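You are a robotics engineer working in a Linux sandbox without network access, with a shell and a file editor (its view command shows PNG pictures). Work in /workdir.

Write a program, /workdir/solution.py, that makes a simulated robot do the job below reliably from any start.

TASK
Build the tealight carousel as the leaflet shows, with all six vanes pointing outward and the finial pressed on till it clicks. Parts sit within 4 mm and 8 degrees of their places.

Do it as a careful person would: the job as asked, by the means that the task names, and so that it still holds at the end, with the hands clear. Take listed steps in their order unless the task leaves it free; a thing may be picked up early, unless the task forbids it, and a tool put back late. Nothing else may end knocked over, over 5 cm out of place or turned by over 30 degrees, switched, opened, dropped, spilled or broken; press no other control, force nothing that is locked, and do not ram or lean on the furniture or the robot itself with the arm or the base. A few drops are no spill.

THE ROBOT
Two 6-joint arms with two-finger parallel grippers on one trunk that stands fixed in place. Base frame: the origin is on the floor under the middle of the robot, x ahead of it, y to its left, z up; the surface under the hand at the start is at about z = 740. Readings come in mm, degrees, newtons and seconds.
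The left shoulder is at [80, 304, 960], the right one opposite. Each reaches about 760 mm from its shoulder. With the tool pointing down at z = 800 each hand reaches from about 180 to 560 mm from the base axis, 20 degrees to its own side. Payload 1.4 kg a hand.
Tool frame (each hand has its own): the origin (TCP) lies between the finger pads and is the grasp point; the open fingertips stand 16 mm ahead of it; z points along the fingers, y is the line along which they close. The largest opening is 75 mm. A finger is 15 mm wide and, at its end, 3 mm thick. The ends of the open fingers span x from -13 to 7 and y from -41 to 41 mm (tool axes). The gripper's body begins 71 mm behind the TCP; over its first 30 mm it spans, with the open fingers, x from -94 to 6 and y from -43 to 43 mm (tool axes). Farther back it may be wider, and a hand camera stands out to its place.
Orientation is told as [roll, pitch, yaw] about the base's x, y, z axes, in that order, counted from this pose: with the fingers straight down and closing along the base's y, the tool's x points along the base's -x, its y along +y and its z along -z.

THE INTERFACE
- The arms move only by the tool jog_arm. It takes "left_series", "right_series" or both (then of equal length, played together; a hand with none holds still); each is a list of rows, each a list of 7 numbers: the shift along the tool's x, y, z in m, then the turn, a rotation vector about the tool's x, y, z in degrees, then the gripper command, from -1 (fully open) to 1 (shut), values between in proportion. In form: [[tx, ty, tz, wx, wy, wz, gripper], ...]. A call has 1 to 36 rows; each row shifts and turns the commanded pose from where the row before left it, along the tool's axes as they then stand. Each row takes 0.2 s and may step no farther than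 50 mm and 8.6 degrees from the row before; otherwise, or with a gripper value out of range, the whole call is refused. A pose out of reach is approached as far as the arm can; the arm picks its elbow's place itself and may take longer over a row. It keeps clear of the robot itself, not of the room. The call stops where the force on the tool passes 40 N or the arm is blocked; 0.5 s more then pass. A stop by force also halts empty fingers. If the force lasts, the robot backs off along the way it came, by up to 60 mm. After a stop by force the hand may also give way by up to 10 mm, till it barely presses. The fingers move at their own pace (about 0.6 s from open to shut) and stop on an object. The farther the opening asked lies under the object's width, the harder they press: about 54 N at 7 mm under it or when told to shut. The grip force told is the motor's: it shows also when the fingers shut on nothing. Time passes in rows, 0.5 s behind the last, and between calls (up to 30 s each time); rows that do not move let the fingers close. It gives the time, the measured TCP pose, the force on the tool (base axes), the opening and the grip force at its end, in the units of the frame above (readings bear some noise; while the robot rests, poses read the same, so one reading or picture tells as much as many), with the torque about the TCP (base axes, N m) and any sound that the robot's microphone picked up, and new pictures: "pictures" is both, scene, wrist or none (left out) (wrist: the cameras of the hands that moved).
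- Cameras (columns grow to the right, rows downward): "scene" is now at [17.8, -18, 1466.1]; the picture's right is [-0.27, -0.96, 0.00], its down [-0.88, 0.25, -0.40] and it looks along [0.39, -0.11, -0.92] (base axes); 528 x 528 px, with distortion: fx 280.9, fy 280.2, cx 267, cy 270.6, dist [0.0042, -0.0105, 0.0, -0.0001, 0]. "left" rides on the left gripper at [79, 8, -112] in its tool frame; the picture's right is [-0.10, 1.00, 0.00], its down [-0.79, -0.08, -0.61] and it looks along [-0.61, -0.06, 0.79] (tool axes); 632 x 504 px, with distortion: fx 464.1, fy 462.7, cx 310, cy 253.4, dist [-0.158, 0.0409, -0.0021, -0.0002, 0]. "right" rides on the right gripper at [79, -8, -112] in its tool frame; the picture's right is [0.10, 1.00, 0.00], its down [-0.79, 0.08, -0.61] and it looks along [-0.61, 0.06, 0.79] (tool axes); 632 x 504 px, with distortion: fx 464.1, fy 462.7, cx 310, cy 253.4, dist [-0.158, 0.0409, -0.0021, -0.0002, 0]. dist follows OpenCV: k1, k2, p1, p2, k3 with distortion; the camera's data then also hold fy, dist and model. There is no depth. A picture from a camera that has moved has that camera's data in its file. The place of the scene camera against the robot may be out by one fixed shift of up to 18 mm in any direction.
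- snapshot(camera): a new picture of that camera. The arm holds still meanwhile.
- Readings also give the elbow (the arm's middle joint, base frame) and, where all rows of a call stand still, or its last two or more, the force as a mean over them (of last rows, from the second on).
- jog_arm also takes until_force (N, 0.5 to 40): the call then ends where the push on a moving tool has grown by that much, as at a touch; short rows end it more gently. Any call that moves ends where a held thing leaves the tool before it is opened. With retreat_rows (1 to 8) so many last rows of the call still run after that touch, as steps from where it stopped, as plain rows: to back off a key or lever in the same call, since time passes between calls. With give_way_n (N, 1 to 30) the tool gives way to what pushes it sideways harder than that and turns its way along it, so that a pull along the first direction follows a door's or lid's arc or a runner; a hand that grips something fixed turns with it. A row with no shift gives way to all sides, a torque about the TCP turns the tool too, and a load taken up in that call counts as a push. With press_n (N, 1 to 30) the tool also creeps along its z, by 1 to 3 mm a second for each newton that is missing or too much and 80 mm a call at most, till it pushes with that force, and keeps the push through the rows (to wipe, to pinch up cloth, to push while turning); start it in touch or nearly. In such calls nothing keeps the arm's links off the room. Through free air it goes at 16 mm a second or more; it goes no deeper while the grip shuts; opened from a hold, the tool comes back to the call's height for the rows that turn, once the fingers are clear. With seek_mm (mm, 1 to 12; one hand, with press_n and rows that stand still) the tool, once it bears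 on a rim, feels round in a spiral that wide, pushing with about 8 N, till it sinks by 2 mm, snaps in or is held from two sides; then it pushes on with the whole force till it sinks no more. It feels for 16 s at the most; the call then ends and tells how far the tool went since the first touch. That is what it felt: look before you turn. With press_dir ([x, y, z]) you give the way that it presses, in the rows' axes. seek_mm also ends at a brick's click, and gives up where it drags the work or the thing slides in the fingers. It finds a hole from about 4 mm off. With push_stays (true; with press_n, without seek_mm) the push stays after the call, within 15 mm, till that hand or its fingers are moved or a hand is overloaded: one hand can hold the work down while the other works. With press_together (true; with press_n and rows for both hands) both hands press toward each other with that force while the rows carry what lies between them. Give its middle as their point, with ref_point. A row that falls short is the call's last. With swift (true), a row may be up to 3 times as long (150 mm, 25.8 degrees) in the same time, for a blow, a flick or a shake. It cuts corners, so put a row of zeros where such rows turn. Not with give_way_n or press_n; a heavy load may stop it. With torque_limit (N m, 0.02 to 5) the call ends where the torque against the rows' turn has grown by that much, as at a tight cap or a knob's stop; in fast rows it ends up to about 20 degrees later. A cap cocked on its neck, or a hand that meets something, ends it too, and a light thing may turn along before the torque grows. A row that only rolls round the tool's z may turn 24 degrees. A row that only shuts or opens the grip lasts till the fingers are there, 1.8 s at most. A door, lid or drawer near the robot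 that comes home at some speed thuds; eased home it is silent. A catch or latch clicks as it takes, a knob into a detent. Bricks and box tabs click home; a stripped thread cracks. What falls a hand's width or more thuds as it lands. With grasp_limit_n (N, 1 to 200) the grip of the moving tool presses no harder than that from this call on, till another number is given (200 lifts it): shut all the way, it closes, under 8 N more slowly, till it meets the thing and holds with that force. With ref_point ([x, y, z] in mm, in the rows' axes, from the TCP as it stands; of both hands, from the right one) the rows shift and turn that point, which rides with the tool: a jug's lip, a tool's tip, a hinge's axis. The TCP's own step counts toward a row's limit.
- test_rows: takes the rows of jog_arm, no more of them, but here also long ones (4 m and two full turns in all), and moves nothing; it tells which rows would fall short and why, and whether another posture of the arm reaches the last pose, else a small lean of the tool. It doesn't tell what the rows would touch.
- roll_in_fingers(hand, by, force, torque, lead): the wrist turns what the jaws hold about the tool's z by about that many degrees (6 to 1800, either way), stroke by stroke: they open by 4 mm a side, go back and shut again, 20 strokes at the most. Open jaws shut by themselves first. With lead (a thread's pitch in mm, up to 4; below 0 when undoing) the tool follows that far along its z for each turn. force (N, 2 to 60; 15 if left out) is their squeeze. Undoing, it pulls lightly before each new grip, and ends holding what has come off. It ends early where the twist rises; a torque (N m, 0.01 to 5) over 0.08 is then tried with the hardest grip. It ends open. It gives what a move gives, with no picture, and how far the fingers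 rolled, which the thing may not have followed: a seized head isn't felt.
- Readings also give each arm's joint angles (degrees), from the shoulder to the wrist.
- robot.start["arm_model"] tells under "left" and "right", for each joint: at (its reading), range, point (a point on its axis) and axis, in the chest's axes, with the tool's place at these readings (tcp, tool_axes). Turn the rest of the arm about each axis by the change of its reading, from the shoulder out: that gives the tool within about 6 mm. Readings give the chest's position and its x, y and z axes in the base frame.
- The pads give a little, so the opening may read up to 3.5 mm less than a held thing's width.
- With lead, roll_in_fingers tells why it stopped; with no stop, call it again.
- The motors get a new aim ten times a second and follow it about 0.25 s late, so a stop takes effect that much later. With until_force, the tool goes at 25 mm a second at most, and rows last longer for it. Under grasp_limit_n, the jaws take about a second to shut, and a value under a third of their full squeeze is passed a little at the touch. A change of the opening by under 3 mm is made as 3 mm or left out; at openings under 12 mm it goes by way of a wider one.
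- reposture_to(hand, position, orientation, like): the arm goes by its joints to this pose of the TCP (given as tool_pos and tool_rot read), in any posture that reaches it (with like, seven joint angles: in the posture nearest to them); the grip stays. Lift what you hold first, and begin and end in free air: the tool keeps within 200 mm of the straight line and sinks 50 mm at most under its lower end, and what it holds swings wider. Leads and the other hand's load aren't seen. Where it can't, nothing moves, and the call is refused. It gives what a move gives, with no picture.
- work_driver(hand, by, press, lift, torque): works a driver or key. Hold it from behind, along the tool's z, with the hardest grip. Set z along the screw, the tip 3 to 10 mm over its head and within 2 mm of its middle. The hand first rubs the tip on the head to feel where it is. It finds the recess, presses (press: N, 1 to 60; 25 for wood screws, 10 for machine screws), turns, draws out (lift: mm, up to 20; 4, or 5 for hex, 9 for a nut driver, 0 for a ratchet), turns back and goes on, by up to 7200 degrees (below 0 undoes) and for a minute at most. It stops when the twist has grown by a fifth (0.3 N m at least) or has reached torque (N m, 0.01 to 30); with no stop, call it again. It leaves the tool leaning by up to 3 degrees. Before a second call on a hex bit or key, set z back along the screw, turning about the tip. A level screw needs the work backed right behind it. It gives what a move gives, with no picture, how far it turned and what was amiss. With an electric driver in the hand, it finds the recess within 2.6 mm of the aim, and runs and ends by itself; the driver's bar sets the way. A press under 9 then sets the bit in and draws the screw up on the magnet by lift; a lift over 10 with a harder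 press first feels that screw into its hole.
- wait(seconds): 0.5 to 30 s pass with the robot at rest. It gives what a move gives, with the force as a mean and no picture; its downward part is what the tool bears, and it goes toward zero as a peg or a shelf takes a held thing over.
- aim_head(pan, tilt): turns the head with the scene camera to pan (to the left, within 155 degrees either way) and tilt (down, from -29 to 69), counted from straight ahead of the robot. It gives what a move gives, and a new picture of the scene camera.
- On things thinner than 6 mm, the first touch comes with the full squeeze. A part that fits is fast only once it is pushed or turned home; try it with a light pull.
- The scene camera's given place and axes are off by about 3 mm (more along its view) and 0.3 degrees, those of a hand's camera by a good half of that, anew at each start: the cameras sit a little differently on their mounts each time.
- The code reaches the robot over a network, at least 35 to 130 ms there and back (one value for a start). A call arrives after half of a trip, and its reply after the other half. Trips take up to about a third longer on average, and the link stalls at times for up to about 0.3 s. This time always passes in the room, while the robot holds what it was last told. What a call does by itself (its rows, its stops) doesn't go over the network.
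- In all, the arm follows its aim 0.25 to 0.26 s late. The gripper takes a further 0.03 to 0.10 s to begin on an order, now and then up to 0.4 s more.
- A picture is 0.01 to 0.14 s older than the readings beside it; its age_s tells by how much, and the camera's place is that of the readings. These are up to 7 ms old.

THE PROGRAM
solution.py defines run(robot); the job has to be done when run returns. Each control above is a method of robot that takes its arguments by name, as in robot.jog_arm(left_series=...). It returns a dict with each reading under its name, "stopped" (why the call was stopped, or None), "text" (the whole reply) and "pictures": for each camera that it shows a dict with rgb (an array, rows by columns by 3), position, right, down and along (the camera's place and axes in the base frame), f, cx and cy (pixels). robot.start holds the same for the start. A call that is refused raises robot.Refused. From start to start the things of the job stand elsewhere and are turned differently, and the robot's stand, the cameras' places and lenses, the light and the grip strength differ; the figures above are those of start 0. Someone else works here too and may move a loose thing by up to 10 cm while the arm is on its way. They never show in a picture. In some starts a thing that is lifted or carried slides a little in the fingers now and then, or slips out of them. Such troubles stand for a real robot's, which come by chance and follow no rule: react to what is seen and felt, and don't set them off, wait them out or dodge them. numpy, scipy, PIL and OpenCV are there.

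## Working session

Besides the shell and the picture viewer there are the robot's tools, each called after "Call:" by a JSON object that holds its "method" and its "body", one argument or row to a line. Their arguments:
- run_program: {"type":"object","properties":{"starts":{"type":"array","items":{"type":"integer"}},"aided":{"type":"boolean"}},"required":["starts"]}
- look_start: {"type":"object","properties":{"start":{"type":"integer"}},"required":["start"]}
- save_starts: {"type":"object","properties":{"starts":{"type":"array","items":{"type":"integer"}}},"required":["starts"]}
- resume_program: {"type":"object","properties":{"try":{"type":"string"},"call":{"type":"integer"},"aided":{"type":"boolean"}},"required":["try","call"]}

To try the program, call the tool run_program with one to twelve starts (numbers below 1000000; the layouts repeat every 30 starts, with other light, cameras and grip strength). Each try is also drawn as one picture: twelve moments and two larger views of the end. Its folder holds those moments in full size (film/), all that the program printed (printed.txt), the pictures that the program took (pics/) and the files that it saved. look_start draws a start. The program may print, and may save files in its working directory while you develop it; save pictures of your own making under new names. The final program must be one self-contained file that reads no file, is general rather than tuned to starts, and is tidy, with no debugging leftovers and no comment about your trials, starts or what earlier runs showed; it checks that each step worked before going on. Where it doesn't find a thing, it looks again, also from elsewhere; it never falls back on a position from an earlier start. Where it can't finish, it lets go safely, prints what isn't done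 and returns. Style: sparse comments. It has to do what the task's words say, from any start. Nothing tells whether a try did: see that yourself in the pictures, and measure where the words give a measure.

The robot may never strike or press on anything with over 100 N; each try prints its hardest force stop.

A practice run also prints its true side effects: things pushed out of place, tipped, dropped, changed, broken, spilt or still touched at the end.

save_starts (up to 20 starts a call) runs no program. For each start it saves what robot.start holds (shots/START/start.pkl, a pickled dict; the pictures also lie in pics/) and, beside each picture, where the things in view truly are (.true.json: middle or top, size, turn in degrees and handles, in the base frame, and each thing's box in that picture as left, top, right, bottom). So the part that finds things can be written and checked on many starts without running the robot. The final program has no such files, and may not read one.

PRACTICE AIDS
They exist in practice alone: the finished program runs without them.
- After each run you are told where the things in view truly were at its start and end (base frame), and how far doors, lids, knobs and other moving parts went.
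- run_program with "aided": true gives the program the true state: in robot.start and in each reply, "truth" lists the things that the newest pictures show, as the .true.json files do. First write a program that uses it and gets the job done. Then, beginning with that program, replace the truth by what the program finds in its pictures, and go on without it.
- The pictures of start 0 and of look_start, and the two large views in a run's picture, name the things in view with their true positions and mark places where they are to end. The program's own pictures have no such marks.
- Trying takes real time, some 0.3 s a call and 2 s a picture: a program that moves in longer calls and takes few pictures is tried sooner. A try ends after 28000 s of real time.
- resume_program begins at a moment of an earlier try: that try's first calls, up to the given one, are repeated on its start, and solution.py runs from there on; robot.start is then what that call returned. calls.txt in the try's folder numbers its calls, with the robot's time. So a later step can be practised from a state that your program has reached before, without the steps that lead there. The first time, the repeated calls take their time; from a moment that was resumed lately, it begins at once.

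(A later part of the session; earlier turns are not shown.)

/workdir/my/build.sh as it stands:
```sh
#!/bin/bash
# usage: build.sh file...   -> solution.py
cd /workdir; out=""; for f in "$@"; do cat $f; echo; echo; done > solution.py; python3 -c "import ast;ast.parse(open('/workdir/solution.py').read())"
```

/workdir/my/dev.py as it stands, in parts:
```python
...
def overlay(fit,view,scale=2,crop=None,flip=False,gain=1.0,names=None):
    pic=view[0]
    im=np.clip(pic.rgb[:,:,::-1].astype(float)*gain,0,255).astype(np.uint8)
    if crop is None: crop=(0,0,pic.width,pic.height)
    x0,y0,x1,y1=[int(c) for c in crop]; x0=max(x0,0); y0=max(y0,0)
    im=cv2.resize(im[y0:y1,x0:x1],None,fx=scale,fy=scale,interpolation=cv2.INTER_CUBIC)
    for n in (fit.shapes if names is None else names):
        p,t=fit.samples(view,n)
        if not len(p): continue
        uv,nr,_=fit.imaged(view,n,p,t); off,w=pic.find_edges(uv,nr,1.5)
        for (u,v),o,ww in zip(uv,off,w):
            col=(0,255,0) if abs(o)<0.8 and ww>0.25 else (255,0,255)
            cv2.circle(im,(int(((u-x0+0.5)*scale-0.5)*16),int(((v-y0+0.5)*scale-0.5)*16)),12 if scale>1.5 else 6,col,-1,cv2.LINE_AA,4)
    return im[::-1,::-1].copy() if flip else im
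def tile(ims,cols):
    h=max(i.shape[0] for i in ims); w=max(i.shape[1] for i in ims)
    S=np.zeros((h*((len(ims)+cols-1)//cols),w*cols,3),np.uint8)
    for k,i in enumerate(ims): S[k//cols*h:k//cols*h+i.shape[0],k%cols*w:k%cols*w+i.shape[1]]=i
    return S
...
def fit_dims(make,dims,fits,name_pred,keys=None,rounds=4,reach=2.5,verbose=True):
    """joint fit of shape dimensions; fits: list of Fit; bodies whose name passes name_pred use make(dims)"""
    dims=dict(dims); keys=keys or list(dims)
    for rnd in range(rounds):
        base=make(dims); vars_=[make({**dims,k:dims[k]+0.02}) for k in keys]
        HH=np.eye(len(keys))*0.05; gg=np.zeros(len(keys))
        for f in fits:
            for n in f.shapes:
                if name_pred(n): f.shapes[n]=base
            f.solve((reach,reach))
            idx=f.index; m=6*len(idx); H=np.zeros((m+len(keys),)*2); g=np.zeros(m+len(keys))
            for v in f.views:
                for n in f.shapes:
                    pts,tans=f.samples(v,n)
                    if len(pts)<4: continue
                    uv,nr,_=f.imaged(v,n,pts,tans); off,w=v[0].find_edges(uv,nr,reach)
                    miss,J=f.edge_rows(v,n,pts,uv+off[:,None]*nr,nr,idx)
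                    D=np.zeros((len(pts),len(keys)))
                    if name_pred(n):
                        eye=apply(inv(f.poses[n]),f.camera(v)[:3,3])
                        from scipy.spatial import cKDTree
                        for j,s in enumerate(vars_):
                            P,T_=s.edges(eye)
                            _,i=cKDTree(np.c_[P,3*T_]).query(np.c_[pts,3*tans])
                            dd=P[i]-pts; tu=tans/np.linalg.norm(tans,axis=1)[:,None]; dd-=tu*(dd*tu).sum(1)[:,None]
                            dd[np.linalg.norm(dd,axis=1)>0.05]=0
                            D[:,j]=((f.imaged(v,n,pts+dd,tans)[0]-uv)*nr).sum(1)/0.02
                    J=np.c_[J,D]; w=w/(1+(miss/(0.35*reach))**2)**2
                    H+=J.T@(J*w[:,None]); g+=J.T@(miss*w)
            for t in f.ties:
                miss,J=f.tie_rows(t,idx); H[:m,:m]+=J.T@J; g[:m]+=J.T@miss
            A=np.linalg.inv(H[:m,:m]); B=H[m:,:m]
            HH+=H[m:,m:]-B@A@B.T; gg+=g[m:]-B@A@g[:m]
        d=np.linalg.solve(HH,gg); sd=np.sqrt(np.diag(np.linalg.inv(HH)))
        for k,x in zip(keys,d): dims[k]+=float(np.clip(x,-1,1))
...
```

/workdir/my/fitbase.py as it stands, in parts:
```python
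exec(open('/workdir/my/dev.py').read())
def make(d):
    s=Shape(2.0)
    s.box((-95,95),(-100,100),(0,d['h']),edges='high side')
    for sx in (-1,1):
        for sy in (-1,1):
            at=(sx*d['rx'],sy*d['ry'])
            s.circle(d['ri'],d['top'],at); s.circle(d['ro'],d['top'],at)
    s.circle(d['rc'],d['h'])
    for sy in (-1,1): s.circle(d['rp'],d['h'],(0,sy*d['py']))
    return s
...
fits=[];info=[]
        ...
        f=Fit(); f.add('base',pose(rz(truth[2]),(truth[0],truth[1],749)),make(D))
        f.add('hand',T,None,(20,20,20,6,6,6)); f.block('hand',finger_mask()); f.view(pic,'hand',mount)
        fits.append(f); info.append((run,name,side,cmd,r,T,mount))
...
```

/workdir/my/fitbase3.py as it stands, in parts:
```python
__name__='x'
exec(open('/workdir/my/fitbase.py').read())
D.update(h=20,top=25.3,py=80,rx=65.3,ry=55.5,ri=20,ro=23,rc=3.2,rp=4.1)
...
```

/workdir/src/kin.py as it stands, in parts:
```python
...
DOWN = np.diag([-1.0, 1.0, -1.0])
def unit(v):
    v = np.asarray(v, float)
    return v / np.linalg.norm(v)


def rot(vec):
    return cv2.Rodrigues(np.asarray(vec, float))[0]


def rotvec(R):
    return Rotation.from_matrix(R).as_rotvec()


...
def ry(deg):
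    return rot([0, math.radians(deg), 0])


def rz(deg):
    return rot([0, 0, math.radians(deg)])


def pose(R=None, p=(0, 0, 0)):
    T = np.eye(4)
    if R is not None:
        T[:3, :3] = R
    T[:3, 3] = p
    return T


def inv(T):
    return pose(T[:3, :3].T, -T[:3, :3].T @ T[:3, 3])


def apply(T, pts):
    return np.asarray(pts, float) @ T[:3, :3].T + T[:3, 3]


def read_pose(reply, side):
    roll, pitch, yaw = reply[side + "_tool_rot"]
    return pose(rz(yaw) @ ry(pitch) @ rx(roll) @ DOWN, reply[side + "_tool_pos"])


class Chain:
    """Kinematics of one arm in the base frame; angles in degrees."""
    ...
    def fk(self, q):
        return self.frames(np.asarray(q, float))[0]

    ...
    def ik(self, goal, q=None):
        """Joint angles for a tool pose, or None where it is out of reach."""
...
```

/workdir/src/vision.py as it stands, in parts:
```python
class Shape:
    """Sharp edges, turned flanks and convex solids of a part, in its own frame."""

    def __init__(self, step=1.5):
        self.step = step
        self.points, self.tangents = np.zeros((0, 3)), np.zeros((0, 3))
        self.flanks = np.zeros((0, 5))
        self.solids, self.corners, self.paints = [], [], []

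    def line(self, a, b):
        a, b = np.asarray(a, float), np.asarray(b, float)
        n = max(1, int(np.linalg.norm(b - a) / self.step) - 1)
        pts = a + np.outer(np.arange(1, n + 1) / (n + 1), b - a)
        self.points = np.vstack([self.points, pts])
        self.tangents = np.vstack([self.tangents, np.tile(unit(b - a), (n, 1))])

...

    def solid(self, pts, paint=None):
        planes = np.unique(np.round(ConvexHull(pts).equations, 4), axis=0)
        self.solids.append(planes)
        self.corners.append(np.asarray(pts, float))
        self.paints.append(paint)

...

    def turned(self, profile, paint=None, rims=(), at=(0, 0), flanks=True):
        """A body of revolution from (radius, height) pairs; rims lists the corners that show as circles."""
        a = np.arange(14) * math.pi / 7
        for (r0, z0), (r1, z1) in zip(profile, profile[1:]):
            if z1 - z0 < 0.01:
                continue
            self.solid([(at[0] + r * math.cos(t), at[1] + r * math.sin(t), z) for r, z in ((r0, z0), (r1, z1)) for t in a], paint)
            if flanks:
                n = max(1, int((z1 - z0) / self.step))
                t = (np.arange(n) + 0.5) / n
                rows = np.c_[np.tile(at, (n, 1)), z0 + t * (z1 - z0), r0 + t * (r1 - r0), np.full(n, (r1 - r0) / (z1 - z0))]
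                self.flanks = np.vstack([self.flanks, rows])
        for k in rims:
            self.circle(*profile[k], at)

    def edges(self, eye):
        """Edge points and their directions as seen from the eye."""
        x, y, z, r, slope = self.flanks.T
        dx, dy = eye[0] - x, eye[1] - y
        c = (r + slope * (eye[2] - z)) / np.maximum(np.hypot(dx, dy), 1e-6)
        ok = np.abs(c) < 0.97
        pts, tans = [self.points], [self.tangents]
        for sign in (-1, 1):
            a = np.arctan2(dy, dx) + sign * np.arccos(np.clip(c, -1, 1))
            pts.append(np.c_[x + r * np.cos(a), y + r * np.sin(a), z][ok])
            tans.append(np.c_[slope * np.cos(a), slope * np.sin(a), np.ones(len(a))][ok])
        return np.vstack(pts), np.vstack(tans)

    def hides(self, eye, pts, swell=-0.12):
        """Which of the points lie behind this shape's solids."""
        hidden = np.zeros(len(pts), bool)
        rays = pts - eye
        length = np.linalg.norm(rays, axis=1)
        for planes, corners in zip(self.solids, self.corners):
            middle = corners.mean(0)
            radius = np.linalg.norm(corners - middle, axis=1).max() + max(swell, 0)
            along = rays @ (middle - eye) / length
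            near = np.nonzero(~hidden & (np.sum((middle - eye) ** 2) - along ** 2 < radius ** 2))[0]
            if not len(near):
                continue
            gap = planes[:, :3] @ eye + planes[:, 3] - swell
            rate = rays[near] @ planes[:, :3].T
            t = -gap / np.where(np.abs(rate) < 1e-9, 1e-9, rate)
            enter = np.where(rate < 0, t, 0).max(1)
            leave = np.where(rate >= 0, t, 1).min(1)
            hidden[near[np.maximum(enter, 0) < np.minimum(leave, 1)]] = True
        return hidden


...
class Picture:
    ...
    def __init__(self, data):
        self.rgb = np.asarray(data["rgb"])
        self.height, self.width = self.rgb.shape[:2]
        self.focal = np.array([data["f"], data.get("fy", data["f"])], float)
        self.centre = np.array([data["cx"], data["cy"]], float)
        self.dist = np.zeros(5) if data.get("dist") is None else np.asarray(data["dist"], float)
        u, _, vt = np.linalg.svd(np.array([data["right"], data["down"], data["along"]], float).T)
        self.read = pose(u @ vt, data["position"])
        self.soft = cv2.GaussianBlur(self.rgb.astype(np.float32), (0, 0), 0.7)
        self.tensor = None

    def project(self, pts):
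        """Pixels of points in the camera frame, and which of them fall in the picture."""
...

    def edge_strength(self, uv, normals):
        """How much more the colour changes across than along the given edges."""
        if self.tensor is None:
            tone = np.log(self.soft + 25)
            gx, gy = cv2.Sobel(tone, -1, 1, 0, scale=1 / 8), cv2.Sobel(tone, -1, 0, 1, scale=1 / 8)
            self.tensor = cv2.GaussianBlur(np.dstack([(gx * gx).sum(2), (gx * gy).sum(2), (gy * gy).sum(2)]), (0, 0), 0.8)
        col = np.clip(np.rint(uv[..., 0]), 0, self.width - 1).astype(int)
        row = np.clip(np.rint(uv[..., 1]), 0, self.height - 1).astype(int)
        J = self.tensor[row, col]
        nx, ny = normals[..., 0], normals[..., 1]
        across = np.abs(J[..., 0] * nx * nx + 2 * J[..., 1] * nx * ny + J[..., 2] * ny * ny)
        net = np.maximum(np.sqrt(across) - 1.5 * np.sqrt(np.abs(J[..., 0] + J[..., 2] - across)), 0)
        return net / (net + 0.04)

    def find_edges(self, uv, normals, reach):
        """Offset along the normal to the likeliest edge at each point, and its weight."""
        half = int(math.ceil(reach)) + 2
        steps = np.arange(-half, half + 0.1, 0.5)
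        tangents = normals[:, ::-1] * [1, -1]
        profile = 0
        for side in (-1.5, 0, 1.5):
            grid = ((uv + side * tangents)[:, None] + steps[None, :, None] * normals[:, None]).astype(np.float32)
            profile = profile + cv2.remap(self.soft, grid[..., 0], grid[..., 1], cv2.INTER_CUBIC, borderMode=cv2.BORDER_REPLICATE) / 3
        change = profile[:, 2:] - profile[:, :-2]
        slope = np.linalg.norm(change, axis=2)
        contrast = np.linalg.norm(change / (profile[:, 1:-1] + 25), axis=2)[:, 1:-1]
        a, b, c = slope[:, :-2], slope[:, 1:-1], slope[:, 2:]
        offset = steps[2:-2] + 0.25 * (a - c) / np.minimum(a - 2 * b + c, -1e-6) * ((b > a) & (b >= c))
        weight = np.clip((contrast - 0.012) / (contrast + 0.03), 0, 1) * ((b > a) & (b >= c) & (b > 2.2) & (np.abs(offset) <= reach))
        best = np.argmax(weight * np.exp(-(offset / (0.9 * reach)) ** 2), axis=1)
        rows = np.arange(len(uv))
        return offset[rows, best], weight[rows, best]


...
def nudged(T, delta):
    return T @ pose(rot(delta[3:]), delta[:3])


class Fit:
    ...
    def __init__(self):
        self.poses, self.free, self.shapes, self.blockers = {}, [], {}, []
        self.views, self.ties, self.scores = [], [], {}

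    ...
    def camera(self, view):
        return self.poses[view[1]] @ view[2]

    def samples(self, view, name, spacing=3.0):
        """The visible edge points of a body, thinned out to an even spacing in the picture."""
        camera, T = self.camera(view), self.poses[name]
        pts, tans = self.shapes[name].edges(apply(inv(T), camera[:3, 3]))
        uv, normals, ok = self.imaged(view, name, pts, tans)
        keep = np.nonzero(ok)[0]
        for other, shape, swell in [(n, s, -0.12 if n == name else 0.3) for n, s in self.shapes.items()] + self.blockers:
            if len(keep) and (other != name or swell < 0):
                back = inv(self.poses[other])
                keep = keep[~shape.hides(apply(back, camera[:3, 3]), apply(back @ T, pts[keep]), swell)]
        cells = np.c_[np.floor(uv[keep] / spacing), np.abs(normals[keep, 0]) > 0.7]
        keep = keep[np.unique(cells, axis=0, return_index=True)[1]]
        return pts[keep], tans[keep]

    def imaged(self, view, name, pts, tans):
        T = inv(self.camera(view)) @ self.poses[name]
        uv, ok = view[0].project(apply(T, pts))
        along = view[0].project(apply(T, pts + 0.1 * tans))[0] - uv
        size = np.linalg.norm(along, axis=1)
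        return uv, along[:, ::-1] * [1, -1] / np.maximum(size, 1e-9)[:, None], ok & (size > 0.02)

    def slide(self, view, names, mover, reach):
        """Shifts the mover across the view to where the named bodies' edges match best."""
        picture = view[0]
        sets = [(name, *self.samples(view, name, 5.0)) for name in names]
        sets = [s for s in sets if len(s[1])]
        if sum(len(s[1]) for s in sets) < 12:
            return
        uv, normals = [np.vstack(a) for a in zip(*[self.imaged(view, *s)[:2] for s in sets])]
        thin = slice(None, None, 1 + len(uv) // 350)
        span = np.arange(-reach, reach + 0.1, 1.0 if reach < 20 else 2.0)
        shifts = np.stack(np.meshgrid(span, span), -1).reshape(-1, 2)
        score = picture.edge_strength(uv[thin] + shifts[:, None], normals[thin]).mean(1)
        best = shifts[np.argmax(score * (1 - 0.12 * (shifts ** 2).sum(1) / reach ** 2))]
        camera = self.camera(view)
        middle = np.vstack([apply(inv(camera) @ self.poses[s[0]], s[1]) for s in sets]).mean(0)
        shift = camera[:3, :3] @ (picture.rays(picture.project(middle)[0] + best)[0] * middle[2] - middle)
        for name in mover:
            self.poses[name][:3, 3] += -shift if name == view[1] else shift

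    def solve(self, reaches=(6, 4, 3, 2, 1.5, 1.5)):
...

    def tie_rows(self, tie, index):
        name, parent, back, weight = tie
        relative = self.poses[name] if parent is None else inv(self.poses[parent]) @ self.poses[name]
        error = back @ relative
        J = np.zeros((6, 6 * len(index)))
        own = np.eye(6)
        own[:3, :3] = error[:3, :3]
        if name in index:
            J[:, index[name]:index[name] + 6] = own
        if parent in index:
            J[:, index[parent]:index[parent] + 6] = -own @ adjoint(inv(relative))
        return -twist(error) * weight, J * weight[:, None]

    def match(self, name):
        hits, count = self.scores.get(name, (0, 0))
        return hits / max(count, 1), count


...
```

View /workdir/my/a.png

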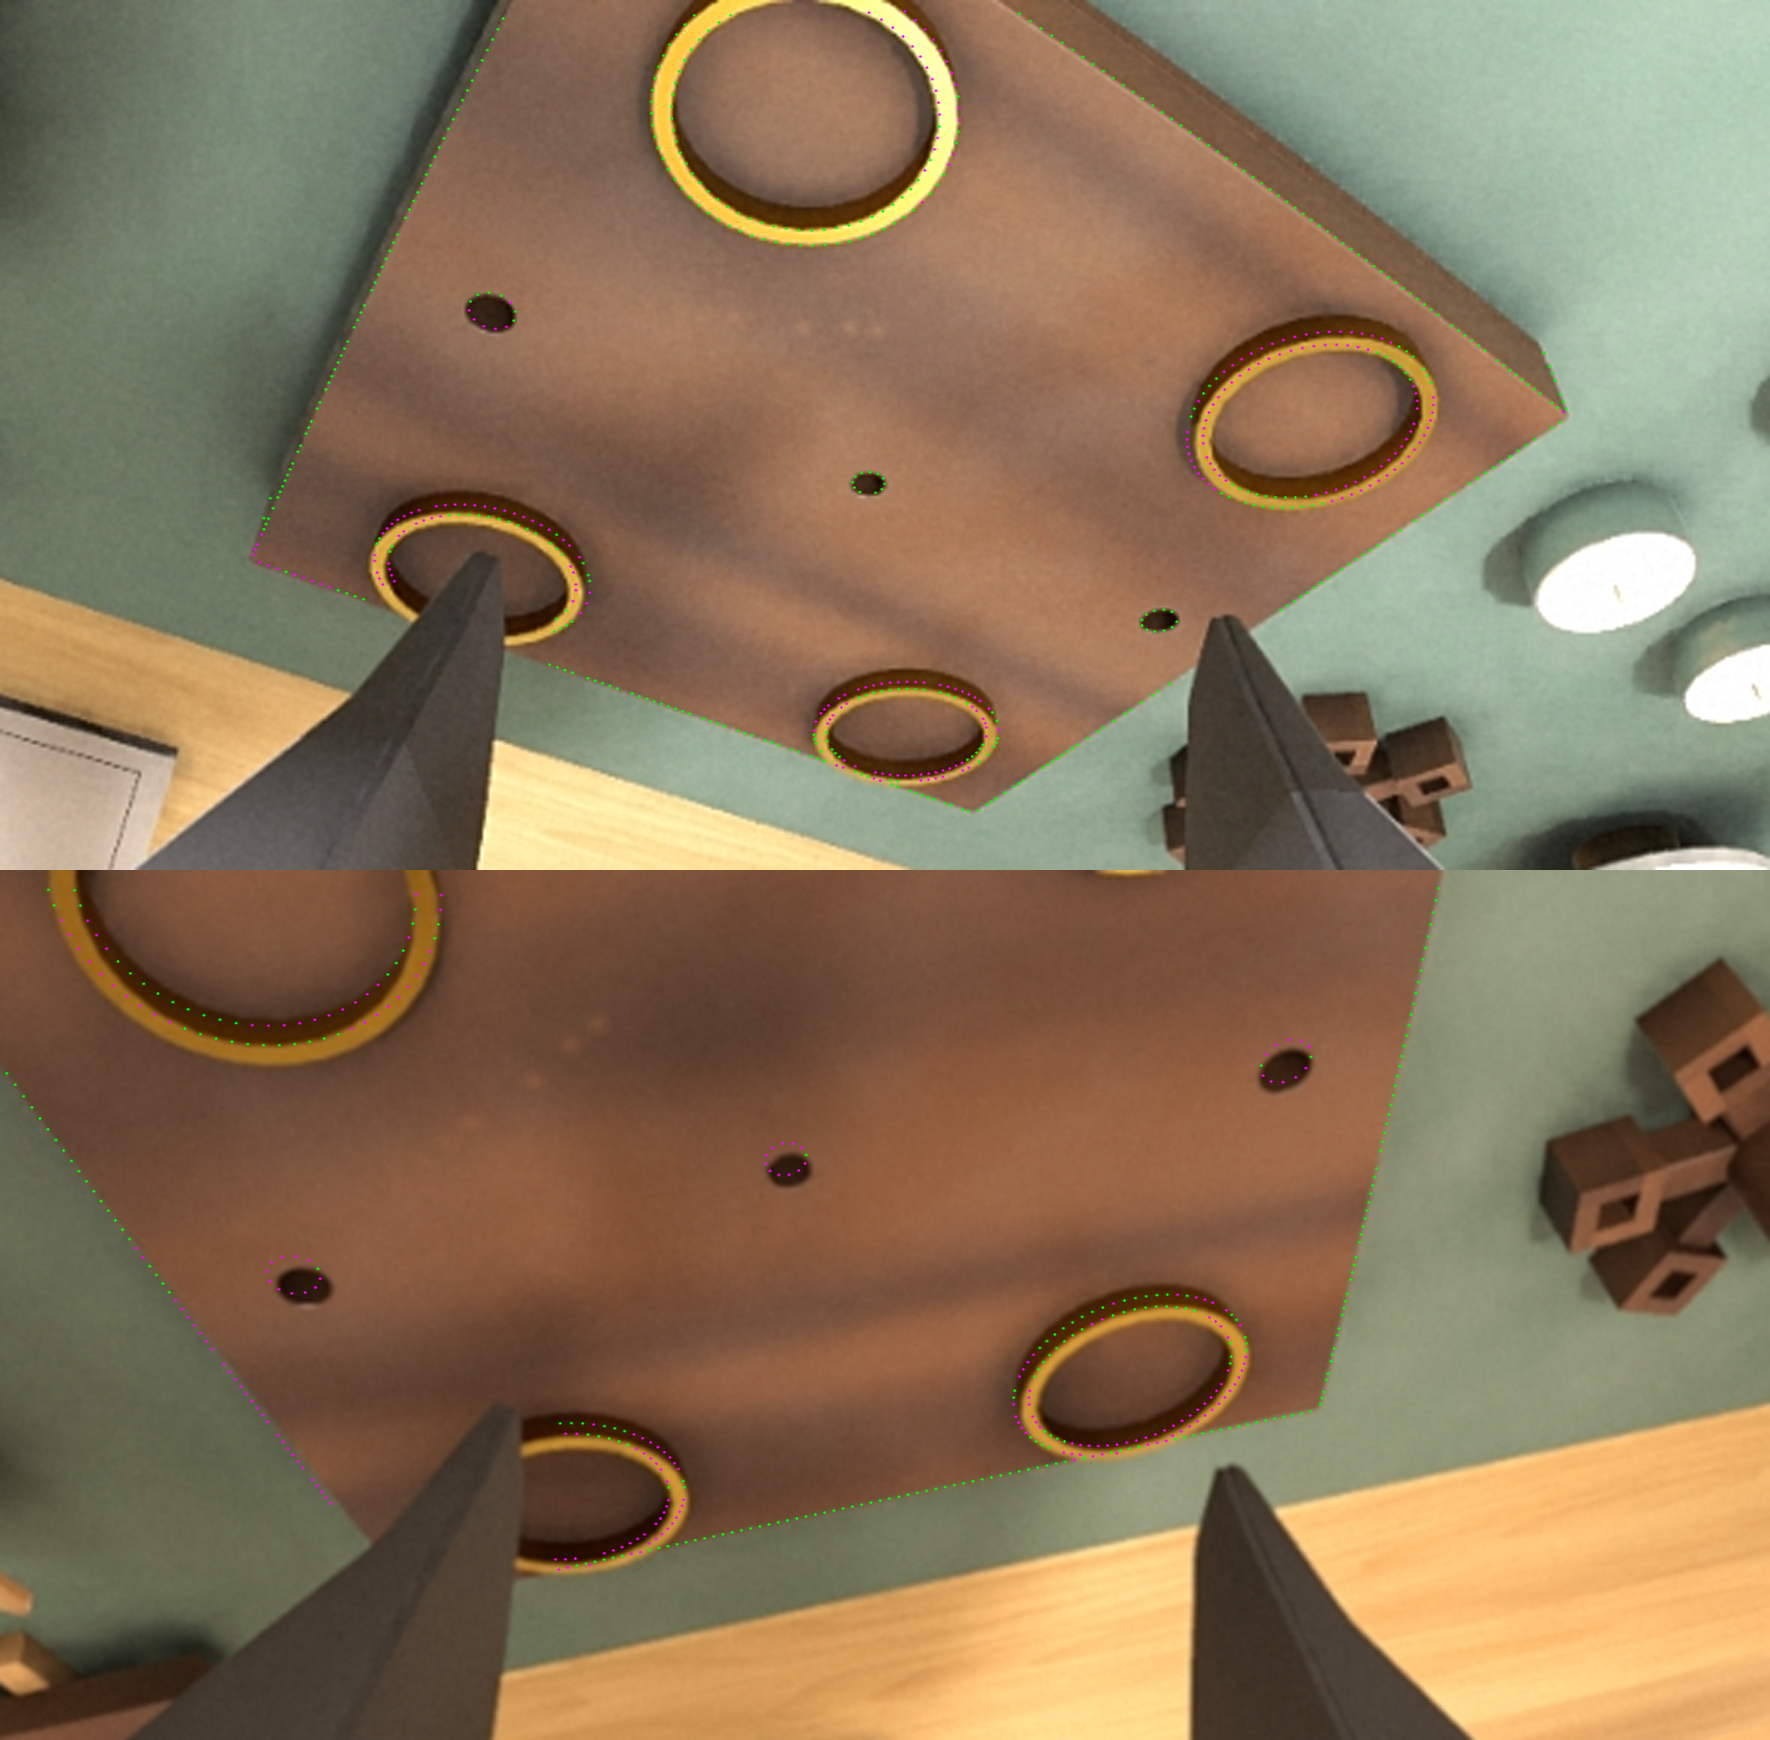

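```bash
cd /workdir; python3 - <<'E'
import re
s=open('src/vision.py').read()
s=s.replace('''class Shape:
    """Sharp edges, turned flanks and convex solids of a part, in its own frame."""
''','''# Cues: how the colour changes towards the inside of an outline.
PLAIN, LIGHTER, DARKER, REDDER = (0, 0, 0), (1, 1, 1), (-1, -1, -1), (1, -1, 0)


class Shape:
    """Sharp edges, turned flanks and convex solids of a part, in its own frame."""
''')
s=s.replace('''        self.points, self.tangents = np.zeros((0, 3)), np.zeros((0, 3))
        self.flanks = np.zeros((0, 5))
''','''        self.marks = np.zeros((0, 9))
        self.flanks = np.zeros((0, 8))
''')
a=s.index('    def line(self'); b=s.index('    def solid(self')
s=s[:a]+'''    def mark(self, pts, tangents, cue):
        rows = np.c_[pts, np.broadcast_to(tangents, pts.shape), np.broadcast_to(cue, pts.shape)]
        self.marks = np.vstack([self.marks, rows])

    def line(self, a, b, cue=PLAIN):
        a, b = np.asarray(a, float), np.asarray(b, float)
        n = max(1, int(np.linalg.norm(b - a) / self.step) - 1)
        self.mark(a + np.outer(np.arange(1, n + 1) / (n + 1), b - a), unit(b - a), cue)

    def outline(self, pts, cue=PLAIN):
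        for a, b in zip(pts, np.roll(pts, -1, axis=0)):
            self.line(a, b, cue)

    def circle(self, r, z, at=(0, 0), cue=PLAIN):
        n = max(16, int(2 * math.pi * r / self.step))
        a = np.arange(n) * 2 * math.pi / n
        self.mark(np.c_[at[0] + r * np.cos(a), at[1] + r * np.sin(a), np.full(n, z)], np.c_[-np.sin(a), np.cos(a), 0 * a], cue)

'''+s[b:]
s=s.replace("rims=(), at=(0, 0), flanks=True):","rims=(), at=(0, 0), cue=PLAIN, flanks=True):")
s=s.replace("r0 + t * (r1 - r0), np.full(n, (r1 - r0) / (z1 - z0))]","r0 + t * (r1 - r0), np.tile([(r1 - r0) / (z1 - z0), *cue], (n, 1))]")
a=s.index('    def edges(self'); b=s.index('    def hides(self')
s=s[:a]+'''    def edges(self, eye):
        """Rows of point, direction and cue for the edges as seen from the eye."""
        x, y, z, r, slope = self.flanks[:, :5].T
        dx, dy = eye[0] - x, eye[1] - y
        c = (r + slope * (eye[2] - z)) / np.maximum(np.hypot(dx, dy), 1e-6)
        rows = [self.marks]
        for sign in (-1, 1):
            a = np.arctan2(dy, dx) + sign * np.arccos(np.clip(c, -1, 1))
            tangents = sign * np.c_[slope * np.cos(a), slope * np.sin(a), np.ones(len(a))]
            rows.append(np.c_[x + r * np.cos(a), y + r * np.sin(a), z, tangents, self.flanks[:, 5:]][np.abs(c) < 0.97])
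        return np.vstack(rows)

'''+s[b:]
s=s.replace("self.tensor = None","self.gradients = None")
a=s.index('    def edge_strength(self'); b=s.index('    def find_edges(self')
s=s[:a]+'''    def edge_strength(self, uv, normals, cues):
        """How much more the colour changes across than along the given edges, from 0 to 1."""
        if self.gradients is None:
            tone = cv2.GaussianBlur(np.log(self.soft + 25), (0, 0), 0.7)
            self.gradients = cv2.Sobel(tone, -1, 1, 0, scale=1 / 8), cv2.Sobel(tone, -1, 0, 1, scale=1 / 8)
        uv = uv.astype(np.float32)
        gx, gy = (cv2.remap(g, uv[..., 0], uv[..., 1], cv2.INTER_LINEAR) for g in self.gradients)
        nx, ny = (normals[:, k, None].astype(np.float32) for k in (0, 1))
        across, along = gx * nx + gy * ny, gx * ny - gy * nx
        net = np.maximum(np.sqrt((across ** 2).sum(-1)) - 1.5 * np.sqrt((along ** 2).sum(-1)) - 0.004, 0)
        return net / (net + 0.03) * ((across * cues.astype(np.float32)).sum(-1) >= 0)

'''+s[b:]
s=s.replace("def find_edges(self, uv, normals, reach):","def find_edges(self, uv, normals, cues, reach):")
s=s.replace('''        contrast = np.linalg.norm(change / (profile[:, 1:-1] + 25), axis=2)[:, 1:-1]
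''','''        ratio = (change / (profile[:, 1:-1] + 25))[:, 1:-1]
        contrast = np.linalg.norm(ratio, axis=2) * ((ratio * cues[:, None]).sum(2) >= 0)
''')
a=s.index('    def samples(self'); b=s.index('    def tie_rows(self')
s=s[:a]+'''    def samples(self, view, name, spacing=3.0):
        """The visible edge points of a body, thinned out to an even spacing in the picture."""
        eye, T = self.camera(view)[:3, 3], self.poses[name]
        marks = self.shapes[name].edges(apply(inv(T), eye))
        uv, normals, ok = self.imaged(view, name, marks)
        keep = np.nonzero(ok)[0]
        for other, shape, swell in [(n, s, -0.12 if n == name else 0.3) for n, s in self.shapes.items()] + self.blockers:
            if len(keep) and (other != name or swell < 0):
                back = inv(self.poses[other])
                keep = keep[~shape.hides(apply(back, eye), apply(back @ T, marks[keep, :3]), swell)]
        cells = np.floor(uv[keep] / spacing) @ [2, 4000] + (np.abs(normals[keep, 0]) > 0.7)
        return marks[keep[np.unique(cells, return_index=True)[1]]]

    def imaged(self, view, name, marks):
        T = inv(self.camera(view)) @ self.poses[name]
        uv, ok = view[0].project(apply(T, marks[:, :3]))
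        along = view[0].project(apply(T, marks[:, :3] + 0.1 * marks[:, 3:6]))[0] - uv
        size = np.linalg.norm(along, axis=1)
        return uv, along[:, ::-1] * [1, -1] / np.maximum(size, 1e-9)[:, None], ok & (size > 0.02)

    def indexed(self):
        return {name: 6 * k for k, name in enumerate(self.free)}

    def prior(self):
        index = self.indexed()
        H, g = np.zeros((6 * len(index),) * 2), np.zeros(6 * len(index))
        for tie in self.ties:
            miss, J = self.tie_rows(tie, index)
            H += J.T @ J
            g += J.T @ miss
        return H, g

    def step(self, delta):
        for name, k in self.indexed().items():
            self.poses[name] = nudged(self.poses[name], delta[k:k + 6])

    def search(self, names=None, views=None):
        """Coarse match: patches of edges vote over their shifts, and the poses that suit them best are taken."""
        index = self.indexed()
        H, g = self.prior()
        for (number, name), (Hb, gb) in self.evidence.items():
            if names is not None and name not in names:
                H = H + Hb
        cover = np.linalg.inv(H)
        patches = []
        for view in self.views if views is None else views:
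            for name in self.shapes if names is None else names:
                marks = self.samples(view, name, 4.0) if name in self.shapes else []
                if len(marks) < 8:
                    continue
                marks = marks[::1 + len(marks) // 320]
                uv, normals, _ = self.imaged(view, name, marks)
                size = np.clip(np.ptp(uv, axis=0).max() / 3.5, 30, 80)
                cells = np.floor((uv - uv.min(0)) / size) @ [1, 100]
                for cell in np.unique(cells):
                    own = cells == cell
                    middle = np.tile(marks[own].mean(0), (2, 1))
                    J = self.edge_rows(view, name, middle, np.zeros((2, 2)), np.eye(2), index)[1]
                    reach = int(np.clip(2.8 * np.sqrt(np.diag(J @ cover @ J.T).max()), 4, 48))
                    span = np.arange(-reach, reach + 1.0)
                    shifts = np.stack(np.meshgrid(span, span), -1).reshape(-1, 1, 2)
                    votes = view[0].edge_strength(uv[own] + shifts, normals[own], marks[own, 6:]).sum(1)
                    patches.append((J, reach, votes.reshape(len(span), -1).astype(np.float32)))
        if not patches:
            return self
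        root = np.linalg.cholesky(cover)
        axes = root @ np.linalg.svd(np.vstack([p[0] for p in patches]) @ root, full_matrices=False)[2].T[:, :18]
        random = np.random.default_rng(0)
        best = np.zeros((1, axes.shape[1]))
        gain = np.sqrt(np.mean([np.sum((J @ axes) ** 2, axis=0) for J, _, _ in patches], axis=0))
        for blur in (None, 4, 3, 2, 2, 1, 1, 0, 0):
            jitter = 1.0 if blur is None else np.minimum((blur + 0.8) / np.maximum(gain, 1e-6), 0.5)
            count = 6000 if blur is None else 1800
            tries = np.vstack([best, best[random.integers(len(best), size=count)] + jitter * random.normal(size=(count, len(gain)))])
            score = -0.25 * (tries ** 2).sum(1)
            for J, reach, votes in patches:
                if blur != 0:
                    width = 4 if blur is None else blur
                    votes = cv2.GaussianBlur(cv2.dilate(votes, np.ones((width + 1 | 1,) * 2, np.uint8)), (0, 0), 0.5 * width)
                at = (tries @ (J @ axes).T + reach).astype(np.float32)
                score += cv2.remap(votes, at[None, :, 0], at[None, :, 1], cv2.INTER_LINEAR)[0]
            best = tries[np.argsort(-score)[:200 if blur is None or blur > 2 else 60]]
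        self.step(axes @ best[0])
        return self

    def solve(self, reaches=(3, 2.5, 2, 1.5), names=None):
        """Fine match of the named bodies' edges, each within so many pixels."""
        index = self.indexed()
        for turn, reach in enumerate(reaches):
            if turn % 2 == 0:
                sets = [(k, name, self.samples(view, name)) for k, view in enumerate(self.views)
                        for name in self.shapes if names is None or name in names]
                sets = [s for s in sets if len(s[2]) > 3]
            found = []
            for k, name, marks in sets:
                uv, normals, _ = self.imaged(self.views[k], name, marks)
                offset, weight = self.views[k][0].find_edges(uv, normals, marks[:, 6:], reach)
                found.append((uv + offset[:, None] * normals, normals, weight))
            for _ in range(2):
                H, g = self.prior()
                self.scores, self.evidence = {}, {}
                for (k, name, marks), (goal, normals, weight) in zip(sets, found):
                    miss, J = self.edge_rows(self.views[k], name, marks, goal, normals, index)
                    w = weight / (1 + (miss / (0.4 * reach)) ** 2) ** 2 / max(1.0, 0.4 * reach) ** 2
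                    self.evidence[k, name] = J.T @ (J * w[:, None]), J.T @ (miss * w)
                    H += self.evidence[k, name][0]
                    g += self.evidence[k, name][1]
                    self.scores[k, name] = int(np.sum((np.abs(miss) < 0.8) & (weight > 0.25))), len(miss)
                self.step(np.linalg.solve(H, g))
        self.cover = np.linalg.inv(H)
        return self

    def edge_rows(self, view, name, marks, goal, normals, index):
        picture, carrier, mount = view
        T = inv(self.camera(view)) @ self.poses[name]
        seen = apply(T, marks[:, :3])
        uv = picture.project(seen)[0]
        grad = np.stack([((picture.project(seen + 0.01 * e)[0] - uv) * normals).sum(1) * 100 for e in np.eye(3)], 1)
        J = np.zeros((len(marks), 6 * len(index)))
        if name in index:
            own = grad @ T[:3, :3]
            J[:, index[name]:index[name] + 6] += np.c_[own, np.cross(marks[:, :3], own)]
        if carrier in index:
            own = grad @ mount[:3, :3].T
            J[:, index[carrier]:index[carrier] + 6] -= np.c_[own, np.cross(apply(mount, seen), own)]
        return ((goal - uv) * normals).sum(1), J

'''+s[b:]
s=s.replace("self.views, self.ties, self.scores = [], [], {}","self.views, self.ties, self.scores, self.evidence = [], [], {}, {}")
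s=s.replace('''    def match(self, name):
        hits, count = self.scores.get(name, (0, 0))
        return hits / max(count, 1), count
''','''    def match(self, name, view=None):
        """The share of a body's visible edge points that were found, and their number."""
        hits, count = np.sum([(0, 0)] + [s for (k, n), s in self.scores.items() if n == name and view in (None, k)], axis=0)
        return hits / max(count, 1), count
''')
open('src/vision.py','w').write(s)
d=open('my/dev.py').read()
d=d.replace("p,t=fit.samples(view,n)","p=fit.samples(view,n)").replace("uv,nr,_=fit.imaged(view,n,p,t); off,w=pic.find_edges(uv,nr,1.5)","uv,nr,_=fit.imaged(view,n,p); off,w=pic.find_edges(uv,nr,p[:,6:],1.5)")
d=d.replace("idx=f.index;","idx=f.indexed();").replace("pts,tans=f.samples(v,n)","mk=f.samples(v,n); pts,tans=mk[:,:3],mk[:,3:6]").replace("uv,nr,_=f.imaged(v,n,pts,tans); off,w=v[0].find_edges(uv,nr,reach)","uv,nr,_=f.imaged(v,n,mk); off,w=v[0].find_edges(uv,nr,mk[:,6:],reach)")
d=d.replace("f.edge_rows(v,n,pts,uv","f.edge_rows(v,n,mk,uv").replace("P,T_=s.edges(eye)","E_=s.edges(eye); P,T_=E_[:,:3],E_[:,3:6]").replace("f.imaged(v,n,pts+dd,tans)[0]","f.imaged(v,n,np.c_[pts+dd,tans])[0]")
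open('my/dev.py','w').write(d)
d=open('my/fitbase.py').read()
d=d.replace("s.circle(d['ri'],d['top'],at); s.circle(d['ro'],d['top'],at)","s.circle(d['ri'],d['top'],at,DARKER); s.circle(d['ro'],d['top'],at,LIGHTER)").replace("s.circle(d['rc'],d['h'])","s.circle(d['rc'],d['h'],cue=DARKER)").replace("(0,sy*d['py']))","(0,sy*d['py']),DARKER)").replace("(20,20,20,6,6,6)","(4,4,4,2,2,2)")
open('my/fitbase.py','w').write(d)
E
cat > my/fitbase2.py <<'E'
__name__='x'
exec(open('/workdir/my/fitbase.py').read())
D.update(h=22,top=28,py=80,rx=66,ry=56,ri=20,ro=23,rc=3.2,rp=4.1)
t=time.time()
for f in fits:
    f.shapes['base']=make(D); f.search().solve((4,3,2.5,2))
print('t',(time.time()-t)/len(fits), np.round([f.match('base')[0] for f in fits],2))
sel=[fits[k] for k,i in enumerate(info) if i[1]=='base']
D=fit_dims(make,D,sel,lambda n:True,keys=['rx','ry','py','top'],reach=4,rounds=3)
D=fit_dims(make,D,sel,lambda n:True,keys=['rx','ry','py','top','ri','ro','rc','rp'],reach=2,rounds=3)
out=[]
for f,i in zip(fits,info):
    f.shapes['base']=make(D); f.solve((4,3,2,1.5,1.5,1.5))
    T=i[5]; H=f.poses['hand']; out.append((i[0],i[1],i[3],{k:v for k,v in i[4].items() if k!='pictures'},T,H,i[6],f.views[0][0].read))
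    if i[0]=='004_start2': print(i[0][-1],i[1],'%.2f'%f.match('base')[0],H[:3,3]-T[:3,3],np.degrees(rotvec(H[:3,:3]@T[:3,:3].T)),np.round(np.array(i[4]['right_joint angles'])[Chain.JOINTS]).astype(int))
pickle.dump(out,open(W+'my/poses004.pkl','wb'))
E
time python3 my/fitbase2.py
```

```text
t 0.16130053997039795 [0.74 0.75 0.74 0.76 0.76 0.76 0.76 0.79 0.72 0.72 0.75 0.74 0.78 0.79 0.8  0.74 0.74 0.74 0.67 0.79 0.71 0.72 0.73 0.77 0.73 0.74 0.75 0.79 0.74 0.72 0.72 0.77 0.76 0.77 0.74 0.72 0.72 0.72 0.71
 0.71 0.74 0.73 0.71 0.72 0.72 0.76 0.81 0.83 0.82 0.78 0.74 0.74 0.74 0.74 0.81 0.74 0.74 0.76 0.75 0.73 0.71 0.78 0.73 0.72 0.75 0.79 0.78 0.72]
rx=66.36(0.01) ry=56.28(0.01) py=80.09(0.03) top=27.92(0.02)
rx=66.02(0.01) ry=56.00(0.01) py=80.01(0.03) top=28.26(0.02) ri=19.53(0.01) ro=22.54(0.01) rc=3.25(0.03) rp=4.18(0.02)
2 stair 0.99 [-0.37  0.68  2.76] [ 2.07 -0.35 -0.99] [14 29 87 65 89 14]
2 stair 0.99 [0.78 0.9  2.88] [ 2.15 -0.58 -1.02] [15 29 87 66 90 15]
2 stair 0.99 [1.33 1.13 2.84] [ 2.18 -0.65 -1.09] [16 30 87 66 92 16]
2 stair 0.99 [1.45 1.39 2.29] [ 2.18 -0.61 -1.18] [16 30 88 67 93 17]
2 stair 0.99 [1.75 1.54 2.13] [ 2.19 -0.62 -1.3 ] [17 31 88 69 94 18]
2 stair 0.99 [1.12 2.48 1.8 ] [ 1.98 -0.59 -1.13] [17 31 88 69 94 18]
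2 stair 0.99 [0.17 2.73 1.74] [ 1.87 -0.42 -1.03] [16 31 88 68 93 18]
2 stair 0.99 [-0.27  2.49  1.97] [ 1.86 -0.32 -0.94] [16 31 88 67 92 16]
2 stair 0.99 [-0.7   2.39  1.93] [ 1.84 -0.24 -0.89] [15 31 87 66 91 15]
2 stair 0.99 [-0.98  2.23  2.16] [ 1.84 -0.21 -0.77] [14 30 86 65 90 14]
2 stair 0.99 [-1.19  2.06  2.22] [ 1.86 -0.19 -0.68] [14 30 85 64 89 13]
2 stair 0.99 [-1.32  1.76  2.36] [ 1.88 -0.15 -0.6 ] [13 29 84 62 87 12]
2 stair 0.99 [-1.6   1.62  2.73] [ 1.87 -0.2  -0.53] [12 28 84 61 86 11]
2 stair 0.99 [-0.98  0.42  3.04] [ 1.96 -0.29 -0.64] [12 28 84 61 86 11]
2 stair 0.99 [-0.29 -0.03  3.25] [ 2.09 -0.38 -0.75] [13 28 84 62 87 11]
2 stair 0.99 [-0.07  0.3   3.04] [ 2.06 -0.41 -0.83] [13 28 84 63 88 12]
2 stair 0.99 [0.46 0.26 3.28] [ 2.14 -0.49 -0.89] [14 28 85 64 90 14]
2 stair 0.99 [0.63 0.79 3.22] [ 2.15 -0.5  -0.99] [15 29 86 65 91 15]
2 base 1.00 [-0.68  0.5   1.57] [ 2.12 -0.3  -0.99] [ 15  43  70  66  90 -40]
2 base 0.97 [-1.82  1.    3.49] [ 1.91 -0.45 -0.02] [  4  13 111  39  78 -26]
2 base 0.97 [-1.69 -0.27  3.99] [ 1.9  -0.32  0.11] [ 12  16 114  26  90  26]
2 base 0.98 [-1.5   0.89  2.8 ] [ 2.15 -0.28 -0.67] [ 11  28  89  55  85 -48]
2 base 1.00 [1.71 0.87 4.64] [ 1.84 -0.52 -0.64] [10 42 63 77 86 68]
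2 base 0.99 [-0.03  0.27  3.47] [ 2.02 -0.2  -1.11] [12 31 78 69 89 36]
2 base 0.98 [-1.48  1.68  2.61] [ 1.91 -0.2  -0.5 ] [11 25 96 48 87  2]
2 base 0.98 [-0.8   0.4   3.07] [ 2.07 -0.06 -0.42] [ 19  26  96  49 102  54]
2 base 0.97 [-1.89  1.24  3.3 ] [ 1.73 -0.03 -0.19] [ 14  15 114  32  95  46]
2 base 0.99 [-0.01  2.15  2.63] [ 2.01 -0.59 -0.83] [13 38 73 66 90  9]
2 base 0.98 [-2.13  0.72  1.45] [ 2.16  0.11 -0.36] [ 19  14 112  37  98   4]
2 base 0.98 [-0.52  0.27  2.81] [ 1.96  0.11 -0.41] [ 22  25  99  47 106  83]
2 base 0.98 [-1.77  2.07  1.48] [ 1.95 -0.07 -0.3 ] [ 17  24 104  36  96  -4]
2 base 1.00 [0.92 1.97 2.27] [ 2.05 -0.84 -0.9 ] [ 13  44  61  77  90 -14]
2 base 0.99 [-2.05  0.6   1.7 ] [ 2.13  0.13 -0.38] [18 20 97 54 97 10]
2 base 0.99 [-2.74  2.23  1.91] [1.93 0.16 0.29] [ 18  14 116  30  97  17]
real	0m17.342s
user	0m15.919s
sys	0m1.315s
```

```bash
cd /workdir; cat > my/explore3.py <<'E'
import pickle, os
def run(robot):
    st = robot.start
    np.set_printoptions(precision=2, suppress=True, linewidth=200)
    out=open('out.txt','w')
    ch = {s: Chain(st, s) for s in ('left', 'right')}
    cmd = {s: ch[s].home.copy() for s in ch}
    grip = {s:-1 for s in ch}
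    last={'r':st}
    log = []
    def rows_to(T, goal, g, step):
        d = goal[:3,3]-T[:3,3]; w = rotvec(T[:3,:3].T @ goal[:3,:3])
        n = int(max(1, np.ceil(np.linalg.norm(d)/step), np.ceil(np.degrees(np.linalg.norm(w))/7)))
        rows=[]; R=T[:3,:3]
        for i in range(n):
            rows.append(list(R.T@d/n/1000)+list(np.degrees(w)/n)+[g]); R=R@rot(w/n)
        return rows
    def raw(side, goals, pics='none', name='', settle=1, step=35):
        rows=[]
        for g in goals:
            rows+=rows_to(cmd[side],g,grip[side],step); cmd[side]=g.copy()
        rows += [[0]*6+[grip[side]]]*settle
        r = robot.jog_arm(**{side+'_series': rows, 'pictures': pics}); last['r']=r
        log.append((name, side, cmd[side].copy(), dict(r)))
        if r['stopped']: print('STOP',name,r['stopped'])
        return r
    UP=np.array([.42,1.15,.62,.9,.7,.85]); DN=np.array([.42,1.6,1.1,.9,.7,.85])
    def go(side, G, pics='none', name='', step=35, fine=True):
        c=ch[side]; qn=c.ik(read_pose(last['r'],side)); q=c.ik(G,qn)
        if q is None: print('no ik',name); return
        for k in range(2 if fine else 1):
            qn=c.ik(read_pose(last['r'],side),q); d=q-qn
            qc=q+np.where(d>0,UP,-DN)*np.clip(abs(d)/0.4,0,1)*0.9
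            r=raw(side,[c.fk(qc)],pics if k==1 or not fine else 'none',name,step=step)
        return r
    def fingers(side,mm):
        grip[side]=1-2*mm/75
        r=raw(side,[],settle=4); print('opening',r[side+'_opening'],r[side+'_gripper_force'])
    def tool(p,pitch,yaw=0,roll=0): return pose(rz(yaw)@ry(-pitch)@DOWN@rz(roll),p)
    def look(side,target,az,el,dist,name,up=12):
        R=rz(az)@ry(-(90-el-37.6+up))@DOWN
        cam=np.array(target)-dist*(rz(az)@ry(el)@[1,0,0])
        return go(side,pose(R,cam-R@[79,8 if side=='left' else -8,-112]),'wrist',name,fine=False)
    def show(p,pitch,yaw,centre,name):
        go('right',tool(p,pitch,yaw),'wrist',name+' own')
        look('left',centre,-45,-5,190,name)
        look('left',centre,-60,10,200,name)
        go('left',tool([300,330,1010],30,0),fine=False)
    # posts and turntable in their holders
    go('left',tool([300,330,1010],30,0),fine=False)
    go('right',tool([340,-150,960],20,30),fine=False)
    look('right',[325,135,840],55,20,260,'posts')
    look('right',[325,135,900],55,10,210,'posts')
    look('right',[480,125,830],45,20,230,'tt')
    look('right',[480,125,900],45,10,250,'tt')
    look('right',[480,125,790],45,30,220,'tt')
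    go('right',tool([340,-200,960],20,20),fine=False)
    # vane
    go('right',tool([310,-385,850],20),'wrist','vane pre')
    go('right',tool([310,-385,783],20),'wrist','vane at',step=15)
    fingers('right',0); raw('right',[],'wrist','vane held')
    go('right',tool([310,-385,850],20),'wrist','vane up',step=12)
    go('right',tool([380,-100,950],20),fine=False)
    show([380,0,950],20,0,[390,0,950],'vane')
    go('right',tool([380,-100,950],20),fine=False)
    go('right',tool([330,-300,900],20),fine=False)
    go('right',tool([300,-290,775],20),fine=False)
    fingers('right',75)
    go('right',tool([330,-250,950],20),fine=False)
    # gripper
    go('right',tool([400,-20,950],20,20),'wrist','grip own')
    look('left',[370,-30,990],-50,0,280,'grip')
    look('left',[370,-30,990],-70,0,280,'grip')
    look('left',[390,-20,960],-60,0,190,'grip')
    fingers('right',30); raw('right',[],'wrist','grip30')
    fingers('right',0); raw('right',[],'wrist','grip0')
    look('left',[390,-20,960],-60,0,180,'grip')
    fingers('right',75)
    go('left',tool([300,330,1010],30,0),fine=False)
    # post
    go('right',tool([290,50,900],30,56),'wrist','post pre')
    go('right',tool([325,105,875],30,56),'wrist','post at',step=15)
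    fingers('right',0); raw('right',[],'wrist','post held')
    go('right',tool([325,105,930],30,56),'wrist','post up',step=12)
    show([380,0,1020],30,40,[380,0,915],'post')
    go('right',tool([400,-150,960],30,20),fine=False)
    go('right',tool([460,-125,920],30,20),'wrist','post over')
    pickle.dump(log, open('log.pkl','wb'))
E
my/build.sh src/kin.py my/explore3.py
cat > my/explore4.py <<'E'
import pickle, os
def run(robot):
    st = robot.start
    side='right'; c=Chain(st,side); cmd=[c.home.copy()]
    log=[]
    def raw(goals,name,info=None,step=49):
        rows=[]
        for goal in goals:
            T=cmd[0]
            d = goal[:3,3]-T[:3,3]; w = rotvec(T[:3,:3].T @ goal[:3,:3])
            n = int(max(1, np.ceil(np.linalg.norm(d)/step), np.ceil(np.degrees(np.linalg.norm(w))/8.5)))
            R=T[:3,:3]
            for i in range(n):
                rows.append(list(R.T@d/n/1000)+list(np.degrees(w)/n)+[-1]); R=R@rot(w/n)
            cmd[0]=goal
        r=robot.jog_arm(right_series=rows+[[0]*6+[-1]])
        log.append((name,info,cmd[0].copy(),dict(r)))
    rng=np.random.default_rng(1)
    G=pose(ry(-25)@DOWN,[470,-200,960]); q0=c.ik(G); raw([G],'start',step=30)
    B=np.array([.42,1.4,.86,.9,.7,.85]); S=np.array([1,1,-1,1,1,1])
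    for rep in range(14):
        for name in ['ramp1x1','ramp2x1','ramp2x3','ramp1x3','ramp3x6','dither','dither2']:
            q=q0+rng.uniform(-1,1,6)
            if name.startswith('ramp'):
                a,n=float(name[4]),int(name[6])
                path=[q-S*(B+a)]*3+[q+S*(B-a)]+[q+S*(B-a+a*(k+1)/n) for k in range(n)]
            elif name=='dither':
                path=[q+S*(B*0.8+a)*(-1)**k for k,a in enumerate(np.linspace(1.2,-0.3,12))]+[q]
            else:
                path=[]
                for k,a in enumerate(np.linspace(1.0,-0.1,8)): path+=[q+S*(B+a)*(-1)**k]*2
                path+=[q]
            raw([c.fk(x) for x in path],name,q)
    pickle.dump(log, open('log.pkl','wb'))
E
```

```text
(no output)
```

Call:
{"method": "run_program", "body": {
  "starts": [2],
  "aided": true
}}

```text
start 2: the program ran to its end; ended at 91 s after 55 calls; force stops 0; side effects: carousel post1 is still touched; picture: runs/005_start2/film.png
truly, at the start (base frame, mm): carousel base middle [460.0, -205.0, 763.0], turned -90.0 degrees; tree turntable middle [480.0, 125.0, 871.0], turned -90.0 degrees; tealight middle [320.0, -40.0, 757.0], turned -90.0 degrees; tealight middle [320.0, 32.0, 757.0], turned -90.0 degrees; tealight middle [392.0, -40.0, 757.0], turned -90.0 degrees; tealight middle [392.0, 32.0, 757.0], turned -90.0 degrees; turned post middle [325.0, 105.0, 836.0], turned -90.0 degrees; turned post middle [325.0, 165.0, 836.0], turned -90.0 degrees; top beam middle [585.0, -465.0, 765.0], turned -90.0 degrees; spoked hub middle [510.0, -10.0, 767.0], turned -80.0 degrees; fan vane middle [347.0, -385.0, 769.0], turned 0.0 degrees; fan vane middle [347.0, -465.0, 769.0], turned 0.0 degrees; fan vane middle [347.0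, -545.0, 769.0], turned 0.0 degrees; fan vane middle [472.0, -385.0, 769.0], turned 0.0 degrees; fan vane middle [472.0, -465.0, 769.0], turned 0.0 degrees; fan vane middle [472.0, -545.0, 769.0], turned 0.0 degrees
truly, at the end (base frame, mm): carousel base middle [460.0, -205.0, 763.0], turned -90.0 degrees; tree turntable middle [480.0, 125.0, 871.0], turned -90.0 degrees; tealight middle [320.0, -40.0, 757.0], turned -90.0 degrees; tealight middle [320.0, 32.0, 757.0], turned -90.0 degrees; tealight middle [392.0, -40.0, 757.0], turned -90.0 degrees; tealight middle [392.0, 32.0, 757.0], turned -90.0 degrees; turned post middle [459.0, -126.0, 882.0], turned -119.0 degrees; turned post middle [325.0, 165.0, 836.0], turned -90.0 degrees; top beam middle [585.0, -465.0, 765.0], turned -90.0 degrees; spoked hub middle [510.0, -10.0, 767.0], turned -80.0 degrees; fan vane middle [322.0, -290.0, 757.0], turned -5.0 degrees; fan vane middle [346.0, -465.0, 769.0], turned 0.0 degrees; fan vane middle [346.0, -545.0, 769.0], turned 0.0 degrees; fan vane middle [471.0, -385.0, 769.0], turned 0.0 degrees; fan vane middle [471.0, -465.0, 769.0], turned 0.0 degrees; fan vane middle [471.0, -545.0, 769.0], turned 0.0 degrees
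opening 12.5 55.0
opening 74.9 0.1
opening 30.4 0.0
opening 0.0 39.0
opening 74.9 0.0
opening 14.0 55.2
```

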